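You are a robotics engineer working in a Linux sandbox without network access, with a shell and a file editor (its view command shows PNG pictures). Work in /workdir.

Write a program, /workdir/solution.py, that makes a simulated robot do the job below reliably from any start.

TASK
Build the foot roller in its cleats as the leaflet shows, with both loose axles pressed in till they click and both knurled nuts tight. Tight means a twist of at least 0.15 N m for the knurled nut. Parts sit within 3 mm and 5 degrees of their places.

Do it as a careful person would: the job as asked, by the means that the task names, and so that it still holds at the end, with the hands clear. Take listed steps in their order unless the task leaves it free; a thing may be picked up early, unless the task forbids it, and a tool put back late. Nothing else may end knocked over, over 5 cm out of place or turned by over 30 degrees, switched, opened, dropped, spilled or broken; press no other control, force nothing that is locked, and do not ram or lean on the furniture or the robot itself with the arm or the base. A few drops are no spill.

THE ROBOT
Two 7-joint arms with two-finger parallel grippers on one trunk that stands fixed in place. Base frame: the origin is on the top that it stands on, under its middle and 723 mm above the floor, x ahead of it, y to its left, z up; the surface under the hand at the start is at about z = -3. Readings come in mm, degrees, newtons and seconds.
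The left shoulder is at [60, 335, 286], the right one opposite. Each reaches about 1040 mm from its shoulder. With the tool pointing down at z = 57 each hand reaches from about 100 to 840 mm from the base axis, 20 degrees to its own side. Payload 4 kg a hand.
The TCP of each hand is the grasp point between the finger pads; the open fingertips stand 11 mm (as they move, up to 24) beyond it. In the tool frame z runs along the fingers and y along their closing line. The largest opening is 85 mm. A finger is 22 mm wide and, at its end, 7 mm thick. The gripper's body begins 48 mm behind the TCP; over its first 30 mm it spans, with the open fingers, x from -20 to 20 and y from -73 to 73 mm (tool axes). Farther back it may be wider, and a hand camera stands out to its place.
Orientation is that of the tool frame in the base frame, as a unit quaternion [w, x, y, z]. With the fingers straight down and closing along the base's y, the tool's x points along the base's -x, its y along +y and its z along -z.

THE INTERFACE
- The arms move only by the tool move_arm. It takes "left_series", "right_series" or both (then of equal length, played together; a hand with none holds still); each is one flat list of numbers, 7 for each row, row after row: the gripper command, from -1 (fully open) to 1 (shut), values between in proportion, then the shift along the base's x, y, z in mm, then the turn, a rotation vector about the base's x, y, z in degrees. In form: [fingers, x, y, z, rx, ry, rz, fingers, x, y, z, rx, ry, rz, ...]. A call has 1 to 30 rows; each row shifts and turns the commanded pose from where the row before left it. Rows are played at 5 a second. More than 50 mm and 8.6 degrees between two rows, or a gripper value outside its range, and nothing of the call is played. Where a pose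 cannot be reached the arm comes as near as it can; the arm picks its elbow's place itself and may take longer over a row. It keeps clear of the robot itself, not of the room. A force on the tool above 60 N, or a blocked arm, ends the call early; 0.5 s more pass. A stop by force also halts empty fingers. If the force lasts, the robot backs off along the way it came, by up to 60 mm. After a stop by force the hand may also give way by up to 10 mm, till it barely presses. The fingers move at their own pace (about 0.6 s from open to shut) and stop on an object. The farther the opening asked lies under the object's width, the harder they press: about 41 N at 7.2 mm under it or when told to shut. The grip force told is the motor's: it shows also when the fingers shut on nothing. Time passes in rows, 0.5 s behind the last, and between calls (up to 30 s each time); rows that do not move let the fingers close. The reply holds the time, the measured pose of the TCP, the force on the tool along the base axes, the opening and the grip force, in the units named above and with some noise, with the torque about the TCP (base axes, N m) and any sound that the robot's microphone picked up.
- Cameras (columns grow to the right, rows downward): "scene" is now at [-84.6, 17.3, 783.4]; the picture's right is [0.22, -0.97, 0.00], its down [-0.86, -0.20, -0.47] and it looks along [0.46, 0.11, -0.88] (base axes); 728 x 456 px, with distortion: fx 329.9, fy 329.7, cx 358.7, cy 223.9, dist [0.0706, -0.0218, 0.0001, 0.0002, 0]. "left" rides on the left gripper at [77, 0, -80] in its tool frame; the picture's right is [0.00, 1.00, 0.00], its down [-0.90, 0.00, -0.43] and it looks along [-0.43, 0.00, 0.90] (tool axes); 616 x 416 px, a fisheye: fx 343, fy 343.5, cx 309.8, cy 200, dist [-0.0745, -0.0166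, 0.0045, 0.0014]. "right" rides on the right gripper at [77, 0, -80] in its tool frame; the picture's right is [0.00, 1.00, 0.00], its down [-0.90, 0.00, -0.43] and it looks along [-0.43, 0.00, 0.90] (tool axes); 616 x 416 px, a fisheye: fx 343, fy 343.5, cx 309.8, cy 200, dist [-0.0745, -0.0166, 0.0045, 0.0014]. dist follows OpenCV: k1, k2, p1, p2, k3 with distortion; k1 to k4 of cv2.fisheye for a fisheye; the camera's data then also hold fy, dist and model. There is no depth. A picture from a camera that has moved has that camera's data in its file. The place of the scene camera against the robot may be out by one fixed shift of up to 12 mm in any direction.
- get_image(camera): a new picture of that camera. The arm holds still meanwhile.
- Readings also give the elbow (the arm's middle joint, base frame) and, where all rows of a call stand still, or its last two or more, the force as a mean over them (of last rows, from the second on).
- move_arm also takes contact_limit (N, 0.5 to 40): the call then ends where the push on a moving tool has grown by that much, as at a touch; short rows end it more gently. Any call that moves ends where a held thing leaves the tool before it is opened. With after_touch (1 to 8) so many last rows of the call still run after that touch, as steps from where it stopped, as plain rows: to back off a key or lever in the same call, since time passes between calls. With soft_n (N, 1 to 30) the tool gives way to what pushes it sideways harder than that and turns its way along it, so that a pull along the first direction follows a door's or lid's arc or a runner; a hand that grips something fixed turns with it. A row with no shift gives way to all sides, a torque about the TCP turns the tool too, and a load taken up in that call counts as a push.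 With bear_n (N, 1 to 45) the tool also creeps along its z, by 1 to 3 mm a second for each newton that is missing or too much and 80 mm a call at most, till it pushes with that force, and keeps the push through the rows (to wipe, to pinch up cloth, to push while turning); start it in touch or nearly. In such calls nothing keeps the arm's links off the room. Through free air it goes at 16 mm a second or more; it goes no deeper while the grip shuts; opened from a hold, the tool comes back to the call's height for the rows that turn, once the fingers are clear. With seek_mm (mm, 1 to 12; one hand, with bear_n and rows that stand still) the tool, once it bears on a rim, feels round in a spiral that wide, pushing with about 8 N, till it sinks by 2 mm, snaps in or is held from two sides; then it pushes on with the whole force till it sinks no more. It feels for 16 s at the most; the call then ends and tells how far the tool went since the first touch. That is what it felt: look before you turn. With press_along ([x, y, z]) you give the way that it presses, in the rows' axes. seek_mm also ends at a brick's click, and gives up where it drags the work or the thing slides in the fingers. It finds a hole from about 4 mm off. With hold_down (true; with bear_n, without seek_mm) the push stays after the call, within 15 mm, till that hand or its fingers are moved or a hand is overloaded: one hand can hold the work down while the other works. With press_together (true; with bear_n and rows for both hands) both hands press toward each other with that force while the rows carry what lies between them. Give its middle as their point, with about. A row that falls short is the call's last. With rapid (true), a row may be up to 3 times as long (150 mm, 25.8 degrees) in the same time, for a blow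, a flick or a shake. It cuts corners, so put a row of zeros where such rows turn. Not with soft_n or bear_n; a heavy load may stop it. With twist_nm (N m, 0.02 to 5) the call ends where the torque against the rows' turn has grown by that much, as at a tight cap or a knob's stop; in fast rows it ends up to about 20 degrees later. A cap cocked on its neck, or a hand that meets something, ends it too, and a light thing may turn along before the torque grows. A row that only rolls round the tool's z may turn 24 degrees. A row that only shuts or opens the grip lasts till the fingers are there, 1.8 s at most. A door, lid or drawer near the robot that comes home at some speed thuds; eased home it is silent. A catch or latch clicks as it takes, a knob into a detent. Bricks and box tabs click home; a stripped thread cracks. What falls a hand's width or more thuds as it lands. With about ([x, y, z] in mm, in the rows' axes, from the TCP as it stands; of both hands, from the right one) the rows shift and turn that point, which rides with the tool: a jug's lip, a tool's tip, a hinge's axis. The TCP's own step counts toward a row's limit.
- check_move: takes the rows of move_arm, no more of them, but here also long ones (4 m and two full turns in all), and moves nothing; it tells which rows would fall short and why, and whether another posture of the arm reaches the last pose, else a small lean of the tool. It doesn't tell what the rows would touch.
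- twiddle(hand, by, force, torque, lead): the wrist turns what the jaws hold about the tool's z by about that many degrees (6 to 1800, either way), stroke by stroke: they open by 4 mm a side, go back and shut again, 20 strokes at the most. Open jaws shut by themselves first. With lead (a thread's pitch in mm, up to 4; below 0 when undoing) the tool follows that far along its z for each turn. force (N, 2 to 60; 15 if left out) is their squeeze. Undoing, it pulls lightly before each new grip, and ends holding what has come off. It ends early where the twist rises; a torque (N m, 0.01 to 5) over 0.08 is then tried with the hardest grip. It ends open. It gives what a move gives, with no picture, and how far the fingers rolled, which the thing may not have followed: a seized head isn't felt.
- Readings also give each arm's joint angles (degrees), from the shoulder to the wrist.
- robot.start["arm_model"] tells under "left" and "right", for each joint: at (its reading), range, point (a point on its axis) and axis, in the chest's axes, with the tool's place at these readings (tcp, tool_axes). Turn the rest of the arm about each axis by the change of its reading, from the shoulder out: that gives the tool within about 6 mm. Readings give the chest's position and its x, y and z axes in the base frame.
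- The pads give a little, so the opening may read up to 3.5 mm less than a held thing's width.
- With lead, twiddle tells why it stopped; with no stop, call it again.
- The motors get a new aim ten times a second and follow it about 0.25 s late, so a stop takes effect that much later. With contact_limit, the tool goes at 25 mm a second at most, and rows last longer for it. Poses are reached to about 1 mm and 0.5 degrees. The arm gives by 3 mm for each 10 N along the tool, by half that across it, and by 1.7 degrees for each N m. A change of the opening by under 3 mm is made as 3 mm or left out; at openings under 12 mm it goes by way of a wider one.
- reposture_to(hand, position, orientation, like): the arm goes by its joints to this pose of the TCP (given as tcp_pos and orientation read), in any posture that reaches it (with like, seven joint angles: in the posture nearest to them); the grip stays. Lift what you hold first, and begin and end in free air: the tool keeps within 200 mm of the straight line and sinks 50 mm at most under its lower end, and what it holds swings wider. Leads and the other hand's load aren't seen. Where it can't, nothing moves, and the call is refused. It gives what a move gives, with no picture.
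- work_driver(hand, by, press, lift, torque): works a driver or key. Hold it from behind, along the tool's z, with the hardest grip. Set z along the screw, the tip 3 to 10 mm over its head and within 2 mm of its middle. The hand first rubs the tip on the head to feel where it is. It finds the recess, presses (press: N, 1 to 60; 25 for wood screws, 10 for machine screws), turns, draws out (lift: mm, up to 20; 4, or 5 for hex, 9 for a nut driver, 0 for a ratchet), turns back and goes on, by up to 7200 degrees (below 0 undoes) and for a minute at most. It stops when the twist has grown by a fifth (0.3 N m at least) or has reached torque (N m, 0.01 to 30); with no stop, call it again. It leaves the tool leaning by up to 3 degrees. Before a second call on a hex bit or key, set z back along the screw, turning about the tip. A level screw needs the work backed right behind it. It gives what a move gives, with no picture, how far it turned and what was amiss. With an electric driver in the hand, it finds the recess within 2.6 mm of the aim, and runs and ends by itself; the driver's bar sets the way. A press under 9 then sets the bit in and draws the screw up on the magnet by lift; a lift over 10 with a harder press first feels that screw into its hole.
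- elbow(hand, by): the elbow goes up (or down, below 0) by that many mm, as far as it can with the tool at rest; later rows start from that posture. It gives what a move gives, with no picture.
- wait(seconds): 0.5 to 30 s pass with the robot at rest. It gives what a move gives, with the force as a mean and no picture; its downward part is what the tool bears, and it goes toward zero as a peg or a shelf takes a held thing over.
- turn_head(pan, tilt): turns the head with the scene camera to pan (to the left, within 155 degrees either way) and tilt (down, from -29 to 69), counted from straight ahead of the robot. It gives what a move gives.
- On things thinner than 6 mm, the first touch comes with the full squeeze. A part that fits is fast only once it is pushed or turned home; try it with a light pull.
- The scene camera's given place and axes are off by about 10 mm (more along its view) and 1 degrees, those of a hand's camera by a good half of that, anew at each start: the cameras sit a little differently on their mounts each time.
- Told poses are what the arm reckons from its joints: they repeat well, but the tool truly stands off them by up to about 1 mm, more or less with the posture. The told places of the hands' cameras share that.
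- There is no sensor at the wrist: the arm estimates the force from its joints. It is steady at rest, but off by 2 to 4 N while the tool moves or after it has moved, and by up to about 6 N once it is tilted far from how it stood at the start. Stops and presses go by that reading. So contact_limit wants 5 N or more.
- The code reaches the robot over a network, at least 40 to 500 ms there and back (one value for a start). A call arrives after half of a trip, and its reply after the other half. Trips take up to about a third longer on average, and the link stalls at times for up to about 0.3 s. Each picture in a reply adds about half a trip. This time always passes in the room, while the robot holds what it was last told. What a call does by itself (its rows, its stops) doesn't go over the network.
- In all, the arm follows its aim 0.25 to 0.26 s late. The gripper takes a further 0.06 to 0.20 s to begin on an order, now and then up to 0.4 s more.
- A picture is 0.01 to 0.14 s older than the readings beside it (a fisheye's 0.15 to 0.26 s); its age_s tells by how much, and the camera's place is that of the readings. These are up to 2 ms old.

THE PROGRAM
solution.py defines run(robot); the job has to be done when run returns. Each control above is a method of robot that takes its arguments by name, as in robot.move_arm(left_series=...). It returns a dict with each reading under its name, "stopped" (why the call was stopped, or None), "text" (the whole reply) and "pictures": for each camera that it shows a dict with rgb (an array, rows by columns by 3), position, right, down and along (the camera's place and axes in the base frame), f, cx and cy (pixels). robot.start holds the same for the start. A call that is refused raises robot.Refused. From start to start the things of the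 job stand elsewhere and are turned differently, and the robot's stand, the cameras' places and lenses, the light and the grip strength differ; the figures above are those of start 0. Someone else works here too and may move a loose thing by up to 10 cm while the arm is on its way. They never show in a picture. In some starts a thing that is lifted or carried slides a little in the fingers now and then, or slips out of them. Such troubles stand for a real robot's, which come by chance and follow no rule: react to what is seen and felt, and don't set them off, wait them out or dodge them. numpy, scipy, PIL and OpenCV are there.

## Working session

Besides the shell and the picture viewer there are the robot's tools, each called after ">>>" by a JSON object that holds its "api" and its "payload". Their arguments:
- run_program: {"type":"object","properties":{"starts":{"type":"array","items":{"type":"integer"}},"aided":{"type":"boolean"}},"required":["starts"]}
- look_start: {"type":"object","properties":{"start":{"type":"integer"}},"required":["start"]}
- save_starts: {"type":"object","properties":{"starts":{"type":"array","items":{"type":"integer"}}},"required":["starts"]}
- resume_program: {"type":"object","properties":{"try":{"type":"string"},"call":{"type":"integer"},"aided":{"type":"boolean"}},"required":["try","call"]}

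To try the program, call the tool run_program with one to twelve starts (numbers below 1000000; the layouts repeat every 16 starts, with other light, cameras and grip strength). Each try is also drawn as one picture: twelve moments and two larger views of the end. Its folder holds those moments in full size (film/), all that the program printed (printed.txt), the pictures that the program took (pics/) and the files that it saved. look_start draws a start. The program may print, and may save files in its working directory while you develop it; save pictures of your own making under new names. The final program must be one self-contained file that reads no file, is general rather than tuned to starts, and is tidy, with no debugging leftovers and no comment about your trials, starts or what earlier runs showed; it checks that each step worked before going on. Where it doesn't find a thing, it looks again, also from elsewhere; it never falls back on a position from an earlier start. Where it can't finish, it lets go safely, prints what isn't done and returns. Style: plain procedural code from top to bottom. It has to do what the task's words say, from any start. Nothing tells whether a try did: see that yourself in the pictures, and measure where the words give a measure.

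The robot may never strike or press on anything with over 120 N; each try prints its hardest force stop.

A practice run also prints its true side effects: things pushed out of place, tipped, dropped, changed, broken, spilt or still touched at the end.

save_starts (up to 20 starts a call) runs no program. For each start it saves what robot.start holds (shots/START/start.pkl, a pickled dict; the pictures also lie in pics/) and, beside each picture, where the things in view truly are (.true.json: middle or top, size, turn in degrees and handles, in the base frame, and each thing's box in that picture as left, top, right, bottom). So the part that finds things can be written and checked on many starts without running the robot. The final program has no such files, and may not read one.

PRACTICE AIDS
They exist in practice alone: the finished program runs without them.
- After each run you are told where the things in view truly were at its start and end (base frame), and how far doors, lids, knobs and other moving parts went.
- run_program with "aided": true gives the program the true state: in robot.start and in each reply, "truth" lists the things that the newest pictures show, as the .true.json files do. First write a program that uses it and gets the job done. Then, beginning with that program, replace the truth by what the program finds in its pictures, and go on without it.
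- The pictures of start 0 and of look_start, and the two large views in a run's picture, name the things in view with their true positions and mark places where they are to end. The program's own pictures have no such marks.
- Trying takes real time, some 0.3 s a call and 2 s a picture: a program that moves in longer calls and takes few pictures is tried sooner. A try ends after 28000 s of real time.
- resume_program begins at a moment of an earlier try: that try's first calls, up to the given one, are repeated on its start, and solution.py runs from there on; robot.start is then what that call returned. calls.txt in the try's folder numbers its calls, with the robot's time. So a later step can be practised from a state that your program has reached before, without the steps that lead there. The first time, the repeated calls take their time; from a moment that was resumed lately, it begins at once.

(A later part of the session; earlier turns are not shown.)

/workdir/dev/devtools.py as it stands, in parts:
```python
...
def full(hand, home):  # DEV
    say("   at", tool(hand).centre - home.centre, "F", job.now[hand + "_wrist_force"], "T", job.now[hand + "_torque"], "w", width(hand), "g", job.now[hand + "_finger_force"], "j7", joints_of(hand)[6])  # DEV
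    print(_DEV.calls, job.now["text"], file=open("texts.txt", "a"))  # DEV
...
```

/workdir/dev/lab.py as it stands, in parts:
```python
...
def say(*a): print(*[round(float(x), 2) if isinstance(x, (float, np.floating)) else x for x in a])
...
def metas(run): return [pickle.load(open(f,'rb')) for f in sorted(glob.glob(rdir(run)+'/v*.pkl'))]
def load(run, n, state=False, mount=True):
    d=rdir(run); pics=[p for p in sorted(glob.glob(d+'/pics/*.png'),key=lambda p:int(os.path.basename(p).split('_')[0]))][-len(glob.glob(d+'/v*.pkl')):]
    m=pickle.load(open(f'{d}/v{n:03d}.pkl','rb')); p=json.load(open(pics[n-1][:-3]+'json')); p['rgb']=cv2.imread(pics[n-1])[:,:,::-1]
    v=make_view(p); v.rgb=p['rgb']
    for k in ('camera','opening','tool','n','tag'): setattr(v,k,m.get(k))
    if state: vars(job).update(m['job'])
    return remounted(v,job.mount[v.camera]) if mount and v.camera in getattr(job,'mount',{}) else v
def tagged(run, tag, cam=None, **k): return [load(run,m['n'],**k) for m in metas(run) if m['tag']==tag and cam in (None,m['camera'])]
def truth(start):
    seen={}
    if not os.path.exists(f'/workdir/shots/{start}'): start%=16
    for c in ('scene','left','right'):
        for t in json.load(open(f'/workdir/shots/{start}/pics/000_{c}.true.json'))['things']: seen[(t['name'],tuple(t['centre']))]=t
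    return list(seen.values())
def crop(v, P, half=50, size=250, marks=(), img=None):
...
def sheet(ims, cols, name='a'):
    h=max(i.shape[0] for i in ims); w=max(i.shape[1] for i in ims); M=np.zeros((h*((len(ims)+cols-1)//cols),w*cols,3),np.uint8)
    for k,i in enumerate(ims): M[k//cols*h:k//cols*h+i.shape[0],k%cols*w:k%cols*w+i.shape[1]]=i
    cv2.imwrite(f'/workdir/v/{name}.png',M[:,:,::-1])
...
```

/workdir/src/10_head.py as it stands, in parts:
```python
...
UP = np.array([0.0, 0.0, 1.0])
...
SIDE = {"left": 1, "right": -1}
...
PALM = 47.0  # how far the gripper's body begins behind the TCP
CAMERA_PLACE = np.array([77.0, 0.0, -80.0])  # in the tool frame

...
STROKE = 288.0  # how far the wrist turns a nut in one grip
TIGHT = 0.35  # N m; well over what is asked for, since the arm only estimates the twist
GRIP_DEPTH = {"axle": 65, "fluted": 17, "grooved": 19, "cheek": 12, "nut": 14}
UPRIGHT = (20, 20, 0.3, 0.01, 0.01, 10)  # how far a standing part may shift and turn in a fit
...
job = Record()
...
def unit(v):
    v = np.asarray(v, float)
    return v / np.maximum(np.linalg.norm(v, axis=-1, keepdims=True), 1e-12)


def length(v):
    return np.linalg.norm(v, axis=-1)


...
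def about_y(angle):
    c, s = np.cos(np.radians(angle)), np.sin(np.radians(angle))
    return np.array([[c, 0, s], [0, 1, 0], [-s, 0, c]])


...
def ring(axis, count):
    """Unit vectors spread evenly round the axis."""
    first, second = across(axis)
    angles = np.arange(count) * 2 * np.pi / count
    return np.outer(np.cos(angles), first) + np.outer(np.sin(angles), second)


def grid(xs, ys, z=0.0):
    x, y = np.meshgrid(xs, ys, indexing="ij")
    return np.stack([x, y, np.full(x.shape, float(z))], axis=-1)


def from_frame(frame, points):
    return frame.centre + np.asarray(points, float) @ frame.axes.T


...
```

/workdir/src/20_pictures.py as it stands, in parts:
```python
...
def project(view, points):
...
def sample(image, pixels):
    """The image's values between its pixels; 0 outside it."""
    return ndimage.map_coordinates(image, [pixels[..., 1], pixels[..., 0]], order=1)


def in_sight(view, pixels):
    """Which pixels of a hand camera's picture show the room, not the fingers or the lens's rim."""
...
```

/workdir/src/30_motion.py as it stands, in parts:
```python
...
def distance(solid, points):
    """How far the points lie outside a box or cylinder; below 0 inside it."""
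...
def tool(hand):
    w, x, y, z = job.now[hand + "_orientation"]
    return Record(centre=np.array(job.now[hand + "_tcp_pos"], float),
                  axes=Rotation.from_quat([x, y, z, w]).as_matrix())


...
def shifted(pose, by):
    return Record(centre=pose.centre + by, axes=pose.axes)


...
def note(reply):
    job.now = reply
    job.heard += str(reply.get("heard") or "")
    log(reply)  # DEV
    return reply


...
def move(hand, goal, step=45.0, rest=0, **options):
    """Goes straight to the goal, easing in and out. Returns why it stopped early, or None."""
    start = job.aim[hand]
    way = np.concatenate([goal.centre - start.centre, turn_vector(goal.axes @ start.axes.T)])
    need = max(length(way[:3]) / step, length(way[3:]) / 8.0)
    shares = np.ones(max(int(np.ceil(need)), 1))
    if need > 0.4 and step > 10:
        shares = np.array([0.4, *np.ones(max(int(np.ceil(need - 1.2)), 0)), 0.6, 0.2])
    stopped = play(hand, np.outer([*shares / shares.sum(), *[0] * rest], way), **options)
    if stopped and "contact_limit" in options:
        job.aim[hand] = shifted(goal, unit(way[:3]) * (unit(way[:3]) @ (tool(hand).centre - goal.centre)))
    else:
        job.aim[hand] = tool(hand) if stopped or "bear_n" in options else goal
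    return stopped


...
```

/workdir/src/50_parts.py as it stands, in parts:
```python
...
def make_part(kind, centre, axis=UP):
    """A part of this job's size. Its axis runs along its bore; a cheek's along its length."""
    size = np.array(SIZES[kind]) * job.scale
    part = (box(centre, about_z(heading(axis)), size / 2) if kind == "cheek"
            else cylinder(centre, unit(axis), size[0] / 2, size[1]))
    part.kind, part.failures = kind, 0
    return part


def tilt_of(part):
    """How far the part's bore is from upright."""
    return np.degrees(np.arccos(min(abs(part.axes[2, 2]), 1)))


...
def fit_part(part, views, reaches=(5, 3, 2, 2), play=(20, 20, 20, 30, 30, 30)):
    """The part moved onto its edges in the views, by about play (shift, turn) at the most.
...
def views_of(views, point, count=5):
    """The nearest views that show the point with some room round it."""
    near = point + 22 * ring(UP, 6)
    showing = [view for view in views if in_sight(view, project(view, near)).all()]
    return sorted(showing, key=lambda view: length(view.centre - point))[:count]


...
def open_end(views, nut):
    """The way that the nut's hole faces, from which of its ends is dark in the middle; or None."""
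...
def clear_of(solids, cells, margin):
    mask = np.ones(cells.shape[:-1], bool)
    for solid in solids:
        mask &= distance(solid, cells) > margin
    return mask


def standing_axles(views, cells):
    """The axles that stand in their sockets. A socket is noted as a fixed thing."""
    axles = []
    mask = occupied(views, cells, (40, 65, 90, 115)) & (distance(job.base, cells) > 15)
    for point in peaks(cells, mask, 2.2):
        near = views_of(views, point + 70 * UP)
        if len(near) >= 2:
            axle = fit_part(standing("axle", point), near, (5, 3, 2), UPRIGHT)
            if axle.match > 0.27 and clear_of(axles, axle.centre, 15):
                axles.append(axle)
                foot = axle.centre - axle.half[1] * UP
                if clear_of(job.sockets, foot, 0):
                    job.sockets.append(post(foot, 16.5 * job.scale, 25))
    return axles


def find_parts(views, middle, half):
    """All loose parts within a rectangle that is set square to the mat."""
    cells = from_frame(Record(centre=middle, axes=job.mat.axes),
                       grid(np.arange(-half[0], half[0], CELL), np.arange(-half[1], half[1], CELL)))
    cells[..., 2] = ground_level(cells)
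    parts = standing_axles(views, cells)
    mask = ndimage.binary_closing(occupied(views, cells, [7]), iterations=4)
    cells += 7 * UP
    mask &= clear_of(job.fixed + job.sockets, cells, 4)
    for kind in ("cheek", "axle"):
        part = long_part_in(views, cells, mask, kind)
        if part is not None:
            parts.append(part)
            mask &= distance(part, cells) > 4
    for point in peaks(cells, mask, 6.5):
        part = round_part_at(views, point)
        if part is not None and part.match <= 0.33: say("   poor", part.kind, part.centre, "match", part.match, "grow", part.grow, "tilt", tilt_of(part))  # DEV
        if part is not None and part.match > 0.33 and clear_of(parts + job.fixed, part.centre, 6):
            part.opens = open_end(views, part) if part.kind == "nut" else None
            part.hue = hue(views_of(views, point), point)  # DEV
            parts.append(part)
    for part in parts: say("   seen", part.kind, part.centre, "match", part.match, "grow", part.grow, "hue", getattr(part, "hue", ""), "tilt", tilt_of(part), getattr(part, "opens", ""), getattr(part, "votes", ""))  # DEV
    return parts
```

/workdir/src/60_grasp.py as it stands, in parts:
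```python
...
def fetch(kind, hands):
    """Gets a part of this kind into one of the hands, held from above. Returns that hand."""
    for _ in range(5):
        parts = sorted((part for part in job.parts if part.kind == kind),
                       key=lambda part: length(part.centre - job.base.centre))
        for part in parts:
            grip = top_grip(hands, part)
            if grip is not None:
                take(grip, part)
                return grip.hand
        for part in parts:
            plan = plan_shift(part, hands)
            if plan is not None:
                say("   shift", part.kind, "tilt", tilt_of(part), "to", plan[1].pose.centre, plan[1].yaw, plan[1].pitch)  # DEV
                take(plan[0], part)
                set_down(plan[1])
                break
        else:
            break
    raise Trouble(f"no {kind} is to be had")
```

```bash
cd /workdir && grep -v " seen [fgnc]" runs/017_start1/log.txt | sed -E 's/ +/ /g; s/\[ /[/g; s/ \]/]/g' | cut -c1-170 | sed -n '8,40p'; python3 - <<'E'
exec(open('/workdir/dev/lab.py').read())
from collections import Counter
M=metas('017_start1'); print(Counter(m['tag'] for m in M))
S={}
for m in M[-12:]:
    for t in (m['truth'] or []):
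        if 'axle' in t['name'] or 'sock' in t['name']: S[tuple(t['centre'])]={k:v for k,v in t.items() if k!='box'}
print(S)
E
```

```text
[176 c102 v30] doubt 1.03 [19, 20, 21, 22, 23, 24, 26, 27, 30]
[176 c102 v30] scale 1.0 mat [301.81 20.66 13.24] [159.45 428.22] left-right [-1.07 0.33 -1.77]
[176 c102 v30] seen axle [407.67 -274.62 81.66] match 0.45 grow -0.06 hue tilt 0.0 
[176 c102 v30] seen axle [408.64 -199.86 81.67] match 0.45 grow -0.07 hue tilt 0.0 
[176 c102 v30] STEP 0 axle 26.0 -12 real 174
[192 c105 v31] hover right axle [408.46 -200.16 81.67] moved [-0.17 -0.31 -0.] match 0.56 grow -0.0 grip 179.31 0 [0. 0. 27.68] 7.85
[199 c108 v31] held [0.22 -0.15 27.93] width 11.9 11.98 [1.1, -0.3, 0.8] 84.7
[210 c114 v33] at [-0.13 -0.45 2.17] F [0.2, 0.1, 0.3] T [0.09, 0.09, -0.11] w 11.9
[227 c115 v33] ! {'the right tool went since the first touch': [3.2, 0.6, -0.4]}
[227 c115 v33] at [3.27 0.65 -0.03] F [-5.6, -1.9, 7.3] T [-0.12, 0.43, -0.05] w 11.9
[231 c118 v33] at [3.37 -0.15 0.17] F [-0.7, -0.5, 1.0] T [0.24, 0.37, -0.07] w 11.9
[249 c119 v33] ! {'the right tool went since the first touch': [1.7, 1.4, -0.4]}
[249 c119 v33] at [4.87 1.05 -0.43] F [-7.9, -3.8, 6.9] T [-0.07, 0.32, -0.07] w 11.9
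[252 c122 v33] TROUBLE the axle did not click in
[260 c125 v33] ! {'stopped': 'stopped in row 10 (right hand): touch'}
[278 c126 v33] ! {'the right tool went since the first touch': [7.0, 0.1, -1.5]}
[335 c167 v45] seen axle [407.92 -274.5 81.66] match 0.44 grow -0.0 hue tilt 0.0 
[335 c167 v45] seen axle [491.71 -216.76 15.32] match 0.64 grow -0.41 hue tilt 82.5 
[357 c173 v46] hover right axle [407.05 -275.11 81.66] moved [-0.87 -0.61 -0.] match 0.55 grow -0.01 grip 179.31 0 [0. 0. 27.68] 46.26
[364 c176 v46] held [-0.11 -0.35 28.04] width 11.9 11.98 [-0.1, -0.6, 1.2] 84.7
[375 c182 v48] at [-0.16 -0.34 2.27] F [0.8, 0.6, 0.5] T [0.09, 0.01, -0.12] w 11.9
[392 c183 v48] ! {'the right tool went since the first touch': [0.1, 0.8, -0.3]}
[392 c183 v48] at [0.04 1.16 0.07] F [-4.9, -2.8, 7.9] T [-0.13, 0.58, -0.12] w 11.9
[396 c186 v48] ! {'stopped': 'stopped in row 5 (right hand): touch'}
[396 c186 v48] at [3.74 0.16 10.87] F [-0.1, 0.1, 1.8] T [0.04, 0.06, -0.03] w 11.9
[406 c187 v48] ! {'stopped': 'stopped in row 5 (right hand): it sank and bears again, or is held from two sides', 'the right tool went since the first touch': [-5.2, 1.4,
[406 c187 v48] at [-1.46 1.96 -0.93] F [-0.7, -2.7, 2.9] T [0.18, 0.16, -0.14] w 11.9
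[409 c189 v48] STEP 1 axle -26.0 -12 real 678
[409 c189 v48] TROUBLE no axle is to be had
[468 c228 v60] seen axle [491.62 -216.65 15.31] match 0.62 grow -0.4 hue tilt 82.6 
[468 c228 v60] TROUBLE no axle is to be had
[538 c267 v72] seen axle [491.78 -216.68 15.88] match 0.74 grow -0.27 hue tilt 82.39 
[538 c267 v72] TROUBLE no axle is to be had
Counter({'survey': 18, 'cal': 12, 'survey128': 12, 'survey189': 12, 'survey228': 12, 'survey267': 12, 'hover axle': 2, 'A axle': 2, 'B axle': 2})
{(493.0, -217.0, 14.0): {'name': 'wooden axle', 'centre': [493.0, -217.0, 14.0], 'size': [12.0, 12.0, 137.0], 'yaw': -100.0, 'tilt': 98, 'foot_top_z': [-3.0, 31.0]}, (298.0, 72.0, 86.0): {'name': 'wooden axle', 'centre': [298.0, 72.0, 86.0], 'size': [12.0, 12.0, 137.0], 'yaw': -90.0, 'tilt': 0, 'foot_top_z': [17.0, 154.0]}}
```

```bash
cd /workdir && python3 - <<'E'
exec(open('/workdir/dev/lab.py').read())
load('017_start1',72,state=True)
V=tagged('017_start1','survey228')+tagged('017_start1','survey267')
P=np.array([480,-225,14.])
W=views_of(V,P,6)
sheet([crop(v,P,95,400) for v in W],3)
print([ (s.centre,s.half) for s in job.sockets])
print([t['name'] for t in truth(1)][-8:])
E
```

```text
[(array([ 407.67, -274.62,   25.79]), array([16.47, 12.5 ])), (array([ 408.64, -199.86,   25.79]), array([16.47, 12.5 ])), (array([ 407.92, -274.5 ,   25.78]), array([16.47, 12.5 ]))]
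['grooved roller', 'grooved roller', 'grooved roller', 'grooved roller', 'grooved roller', 'grooved roller', 'drilled cheek', 'wooden axle']
```

View /workdir/v/a.png

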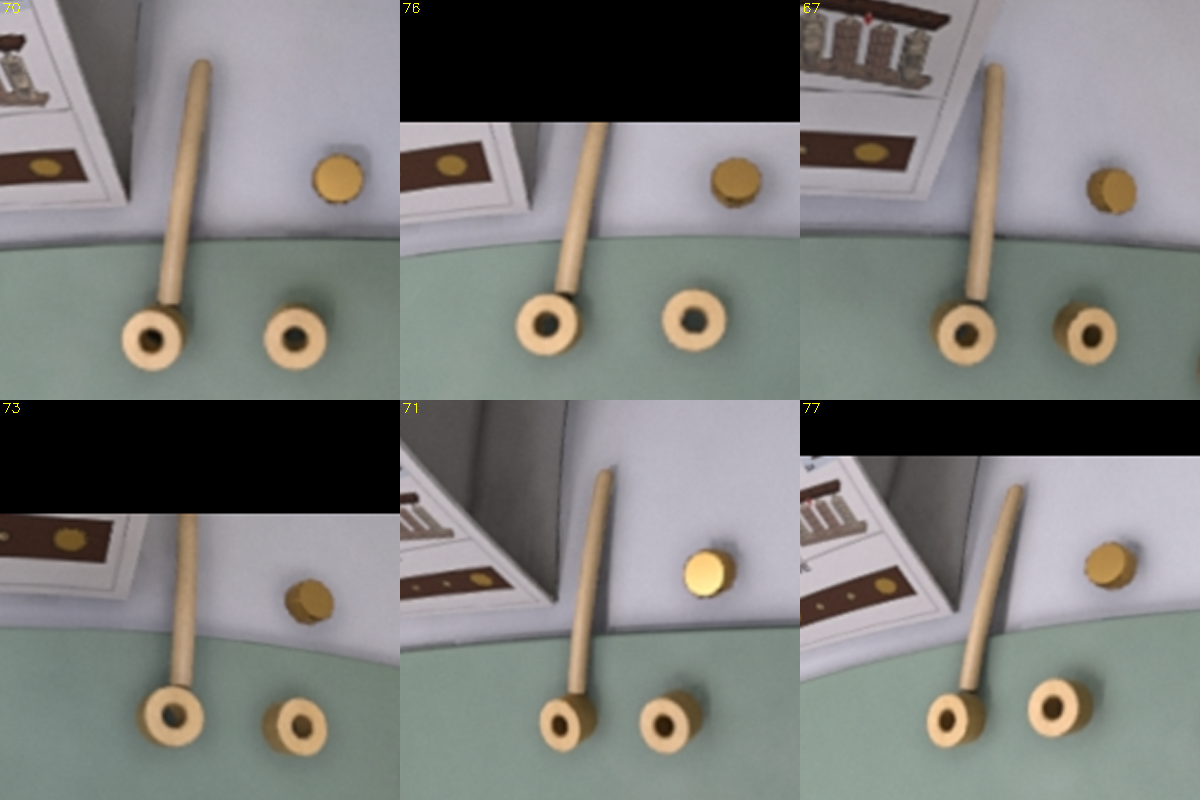

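```bash
cd /workdir && python3 - <<'E'
exec(open('/workdir/dev/lab.py').read())
load('017_start1',72,state=True)
M=metas('017_start1'); print({t['name'] for m in M for t in (m['truth'] or [])})
def end_width(view, axle, end):
    aside = unit(np.cross(axle.axes[:, 2], view.centre - axle.centre))
    frame = Record(centre=axle.centre, axes=np.column_stack([end * axle.axes[:, 2], aside, UP]))
    tint = sample(view.tint, project(view, from_frame(frame, grid(axle.half[1] - np.arange(2, 6), np.arange(-9, 9.5, 0.5)))))
    tint=np.maximum(tint,0)
    return 0.5 * tint.sum() / tint.max(axis=1).sum()
for tag in ('survey128','survey189','survey228','survey267'):
    V=tagged('017_start1',tag)
    p=make_part('axle',np.array([492,-217,15.]),np.array([1,-.17,-.13]))
    p=fit_part(p,views_of(V,p.centre),(8,6,4,3,2))
    print(p.centre,p.axes[:,2],p.match,[(round(end_width(v,p,1),1),round(end_width(v,p,-1),1)) for v in views_of(V,p.centre)])
for run in ('018_start1','018_start2','018_start3','018_start4'):
    for m in metas(run):
        if m['tag']=='hover nut':
            v=load(run,m['n'],state=True); t=from_frame(v.tool,[0,0,20])-55*UP
            p=min(job.parts,key=lambda p:length(p.centre-t))
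            q=fit_part(p,[v],(4,3,2,1.5),UPRIGHT if tilt_of(p)<8 else (5,5,.05,.3,.3,5))
            print(run,m['n'],round(tilt_of(p)),p.opens,open_end([v],q),q.votes)
E
```

```text
{'drilled cheek', 'wooden axle', 'grooved roller', 'fluted roller'}
[ 491.52 -216.8    15.35] [ 0.98 -0.14 -0.13] 0.6481012658227848 [(np.float32(10.4), np.float32(11.5)), (np.float32(9.1), np.float32(11.5)), (np.float32(10.7), np.float32(11.3)), (np.float32(14.8), np.float32(11.8)), (np.float32(13.8), np.float32(13.4))]
[ 491.63 -216.58   15.36] [ 0.98 -0.14 -0.13] 0.640506329113924 [(np.float32(10.4), np.float32(11.9)), (np.float32(9.3), np.float32(11.8)), (np.float32(10.4), np.float32(11.1)), (np.float32(15.0), np.float32(11.8)), (np.float32(13.6), np.float32(13.1))]
[ 491.83 -216.66   15.85] [ 0.98 -0.15 -0.13] 0.7446808510638298 [(np.float32(10.1), np.float32(12.0)), (np.float32(9.7), np.float32(11.5)), (np.float32(10.4), np.float32(11.6)), (np.float32(nan), np.float32(11.8)), (np.float32(15.5), np.float32(12.0))]
[ 491.76 -216.58   15.19] [ 0.98 -0.14 -0.13] 0.6498194945848376 [(np.float32(nan), np.float32(11.9)), (np.float32(nan), np.float32(11.6)), (np.float32(10.7), np.float32(11.3)), (np.float32(17.4), np.float32(12.5))]
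018_start1 100 0 [ 0.  0. -1.] [ 0.  0. -1.] [-0.9]
018_start1 103 41 [-0.01 -0.66 -0.75] [-0.01 -0.66 -0.75] [-1.]
018_start1 105 0 [-0. -0. -1.] [-0.  0. -1.] [-0.9]
018_start1 119 87 [-0.06 -1.   -0.05] [-0.08 -1.   -0.05] [-0.91]
018_start1 121 0 [-0. -0. -1.] [-0. -0. -1.] [-0.89]
018_start2 86 0 [-0.  0. -1.] [-0.  0. -1.] [-0.9]
018_start2 89 0 [ 0. -0. -1.] [ 0.  0. -1.] [-0.9]
018_start3 82 0 [ 0.  0. -1.] [ 0. -0. -1.] [-0.91]
018_start3 85 25 [-0.26 -0.32 -0.91] [-0.26 -0.32 -0.91] [-0.98]
018_start3 87 0 [-0. -0. -1.] [-0.  0. -1.] [-0.88]
018_start4 88 0 [-0.  0. -1.] [-0.  0. -1.] [-0.9]
018_start4 91 0 [ 0. -0. -1.] [ 0. -0. -1.] [-0.9]<stdin>:9: RuntimeWarning: invalid value encountered in scalar divide
```

```bash
cd /workdir && cp -r src dev/src_019 && python3 - <<'E'
import re
def sub(f, a, b):
    s=open(f).read(); assert s.count(a)==1,(f,a,s.count(a)); open(f,'w').write(s.replace(a,b))
def func(f, name, new):
    s=open(f).read(); m=re.search(r'^def '+name+r'\(.*?(?=^\n\n|\Z)', s, re.S|re.M); assert m,(f,name)
    open(f,'w').write(s[:m.start()]+new.lstrip('\n')+s[m.end():] if new else s[:m.start()]+s[m.end()+2:])
open('dev/ed.py','w').write('''import re
def sub(f, a, b):
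    f='/workdir/src/'+f+'.py'; s=open(f).read(); assert s.count(a)==1,(f,a,s.count(a)); open(f,'w').write(s.replace(a,b))
def func(f, name, new):
    f='/workdir/src/'+f+'.py'; s=open(f).read(); m=re.search(r'^def '+name+r'\\(.*?(?=^\\n\\n|\\Z)', s, re.S|re.M); assert m,(f,name)
    open(f,'w').write(s[:m.start()]+new.lstrip('\\n')+s[m.end():] if new else s[:m.start()]+s[m.end()+2:])
''')
exec(open('dev/ed.py').read())
sub('10_head','''TIGHT = 0.35  # N m; well over what is asked for, since the arm only estimates the twist
''','''TIGHT = 0.25  # N m; well over what is asked for, since the arm only estimates the twist
ONE_WAY_UP = ("axle", "nut")
''')
sub('10_head','''CAMERA_PLACE =''','''GIVE = 0.5  # how far the arm's aim lies beyond the tool for each newton that it presses with
CAMERA_PLACE =''')
sub('30_motion','''    job.heard += str(reply.get("heard") or "")
''','''    job.heard += str(reply.get("heard") or "")
    if "left the tool" in (reply["stopped"] or ""):
        job.held = dict.fromkeys(SIDE)
''')
sub('30_motion','''        job.aim[hand] = tool(hand) if stopped or "bear_n" in options else goal
    return stopped
''','''        job.aim[hand] = tool(hand) if stopped else goal
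    return stopped


def press(hand, force, rows, **options):
    """Presses straight down with this force for so many rows, and eases off again."""
    stopped = move(hand, job.aim[hand], rest=rows, bear_n=force, **options)
    if not stopped:
        job.aim[hand] = shifted(tool(hand), -GIVE * job.now[hand + "_wrist_force"][2] * UP)
        move(hand, tool(hand), 8)
''')
sub('50_parts','''    """A part of this job's size. Its axis runs along its bore; a cheek's along its length."""''','''    """A part of this job's size. The axis points to its top; for a cheek it runs along its length."""''')
sub('50_parts','part.kind, part.failures = kind, 0','part.kind = kind')
func('50_parts','open_end','''
def flip(part):
    part.axes = part.axes @ about_y(180)


def hole_at_top(views, nut):
    """Whether the end that is taken for the nut's top is the one that is dark in the middle."""
    votes = []
    for view in views_of(views, nut.centre, 8):
        facing = unit(view.centre - nut.centre) @ nut.axes[:, 2]
        normal = nut.axes[:, 2] * np.sign(facing)
        face = nut.centre + nut.half[1] * normal
        if unit(view.centre - face) @ normal > 0.4:
            middle, rim = (sample(view.green, project(view, face + radius * ring(normal, 12)))
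                           for radius in (2.2, 8))
            shade = np.percentile(middle, 25) / np.median(rim)
            votes.append(facing * np.clip((0.8 - shade) / 0.15, -1, 2))
    nut.votes = np.array(votes)  # DEV
    return sum(votes) > 0.4


def width_at(view, axle, along):
    """How wide the axle looks at this distance from its middle; NaN where it is out of sight."""
    aside = unit(np.cross(axle.axes[:, 2], view.centre - axle.centre))
    frame = Record(centre=axle.centre, axes=np.column_stack([axle.axes[:, 2], aside, UP]))
    pixels = project(view, from_frame(frame, grid(along + np.arange(-1.5, 2), np.arange(-10, 10.1, 0.25))))
    profile = sample(view.tint, pixels).mean(axis=0)
    wood = profile > (profile.max() + min(profile[[0, -1]])) / 2
    return 0.25 * wood.sum() if in_sight(view, pixels).all() else np.nan


def blunt_at_top(views, axle):
    """Whether the end that is taken for the axle's top is the blunt one, not the tapered one."""
    end = axle.half[1] - 3
    votes = [width_at(view, axle, end) - width_at(view, axle, -end) for view in views_of(views, axle.centre)]
    axle.votes = np.array(votes)  # DEV
    return np.nansum(np.clip(votes, -1, 1)) > 0
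''')
sub('50_parts','if clear_of(job.sockets, foot, 0):','if clear_of(job.sockets, foot, 3):')
sub('50_parts','''        if part is not None:
            parts.append(part)
            mask''','''        if part is not None:
            parts.append(part)
            mask''')
sub('50_parts','''            part.opens = open_end(views, part) if part.kind == "nut" else None
''','')
sub('50_parts','''    for part in parts: say(''','''    for part in parts:
        if ((part.kind == "nut" and hole_at_top(views, part))
                or (part.kind == "axle" and tilt_of(part) > 8 and blunt_at_top(views, part))):
            flip(part)
    for part in parts: say(''')
sub('50_parts','getattr(part, "opens", "")','part.axes[:, 2] if part.kind in ONE_WAY_UP else ""')
E
python3 - <<'E'
exec(open('/workdir/dev/lab.py').read())
load('017_start1',72,state=True)
for tag in ('survey128','survey189','survey228','survey267'):
    V=tagged('017_start1',tag)
    p=make_part('axle',np.array([492,-217,15.]),np.array([1,-.17,-.13]))
    p=fit_part(p,views_of(V,p.centre),(8,6,4,3,2))
    print(blunt_at_top(V,p),p.votes)
ims=[]
for run,tag in (('017_start1','survey189'),('017_start1','survey228'),('017_start1','survey267'),('018_start2','survey'),('018_start3','survey'),('018_start4','survey')):
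    load(run,40,state=True); V=tagged(run,tag)
    cells=from_frame(job.mat,grid(np.arange(380,-380,-3),np.arange(640,-640,-3),0))
    seen=sum((in_sight(v,project(v,cells))&(unit(v.centre-cells)[...,2]>0.6)).astype(int) for v in V)
    im=np.zeros((*seen.shape,3),np.uint8); best=np.full(seen.shape,1e9)
    for v in V:
        px=project(v,cells); d=np.where(in_sight(v,px),length(cells-v.centre),1e9)
        r=cv2.remap(np.ascontiguousarray(v.rgb),*px.astype(np.float32).transpose(2,0,1),cv2.INTER_LINEAR); im[d<best]=r[d<best]; best=np.minimum(best,d)
    im[seen<2]=im[seen<2]*[1,0.4,0.4]; im[distance(job.leaflet,cells)<0]=im[distance(job.leaflet,cells)<0]*[0.6,0.6,1]
    ims.append(im); print(run,len(V))
sheet(ims,3)
E
```

```text
False [-1.5  -3.75 -1.25  1.75 -9.75]
False [-2.   -4.   -1.    1.75 -9.  ]
False [-2.   -1.5  -1.25   nan -7.5 ]
False [   nan    nan  -0.75 -10.25]
017_start1 12
017_start1 12
017_start1 12
018_start2 12
018_start3 12
018_start4 12
```

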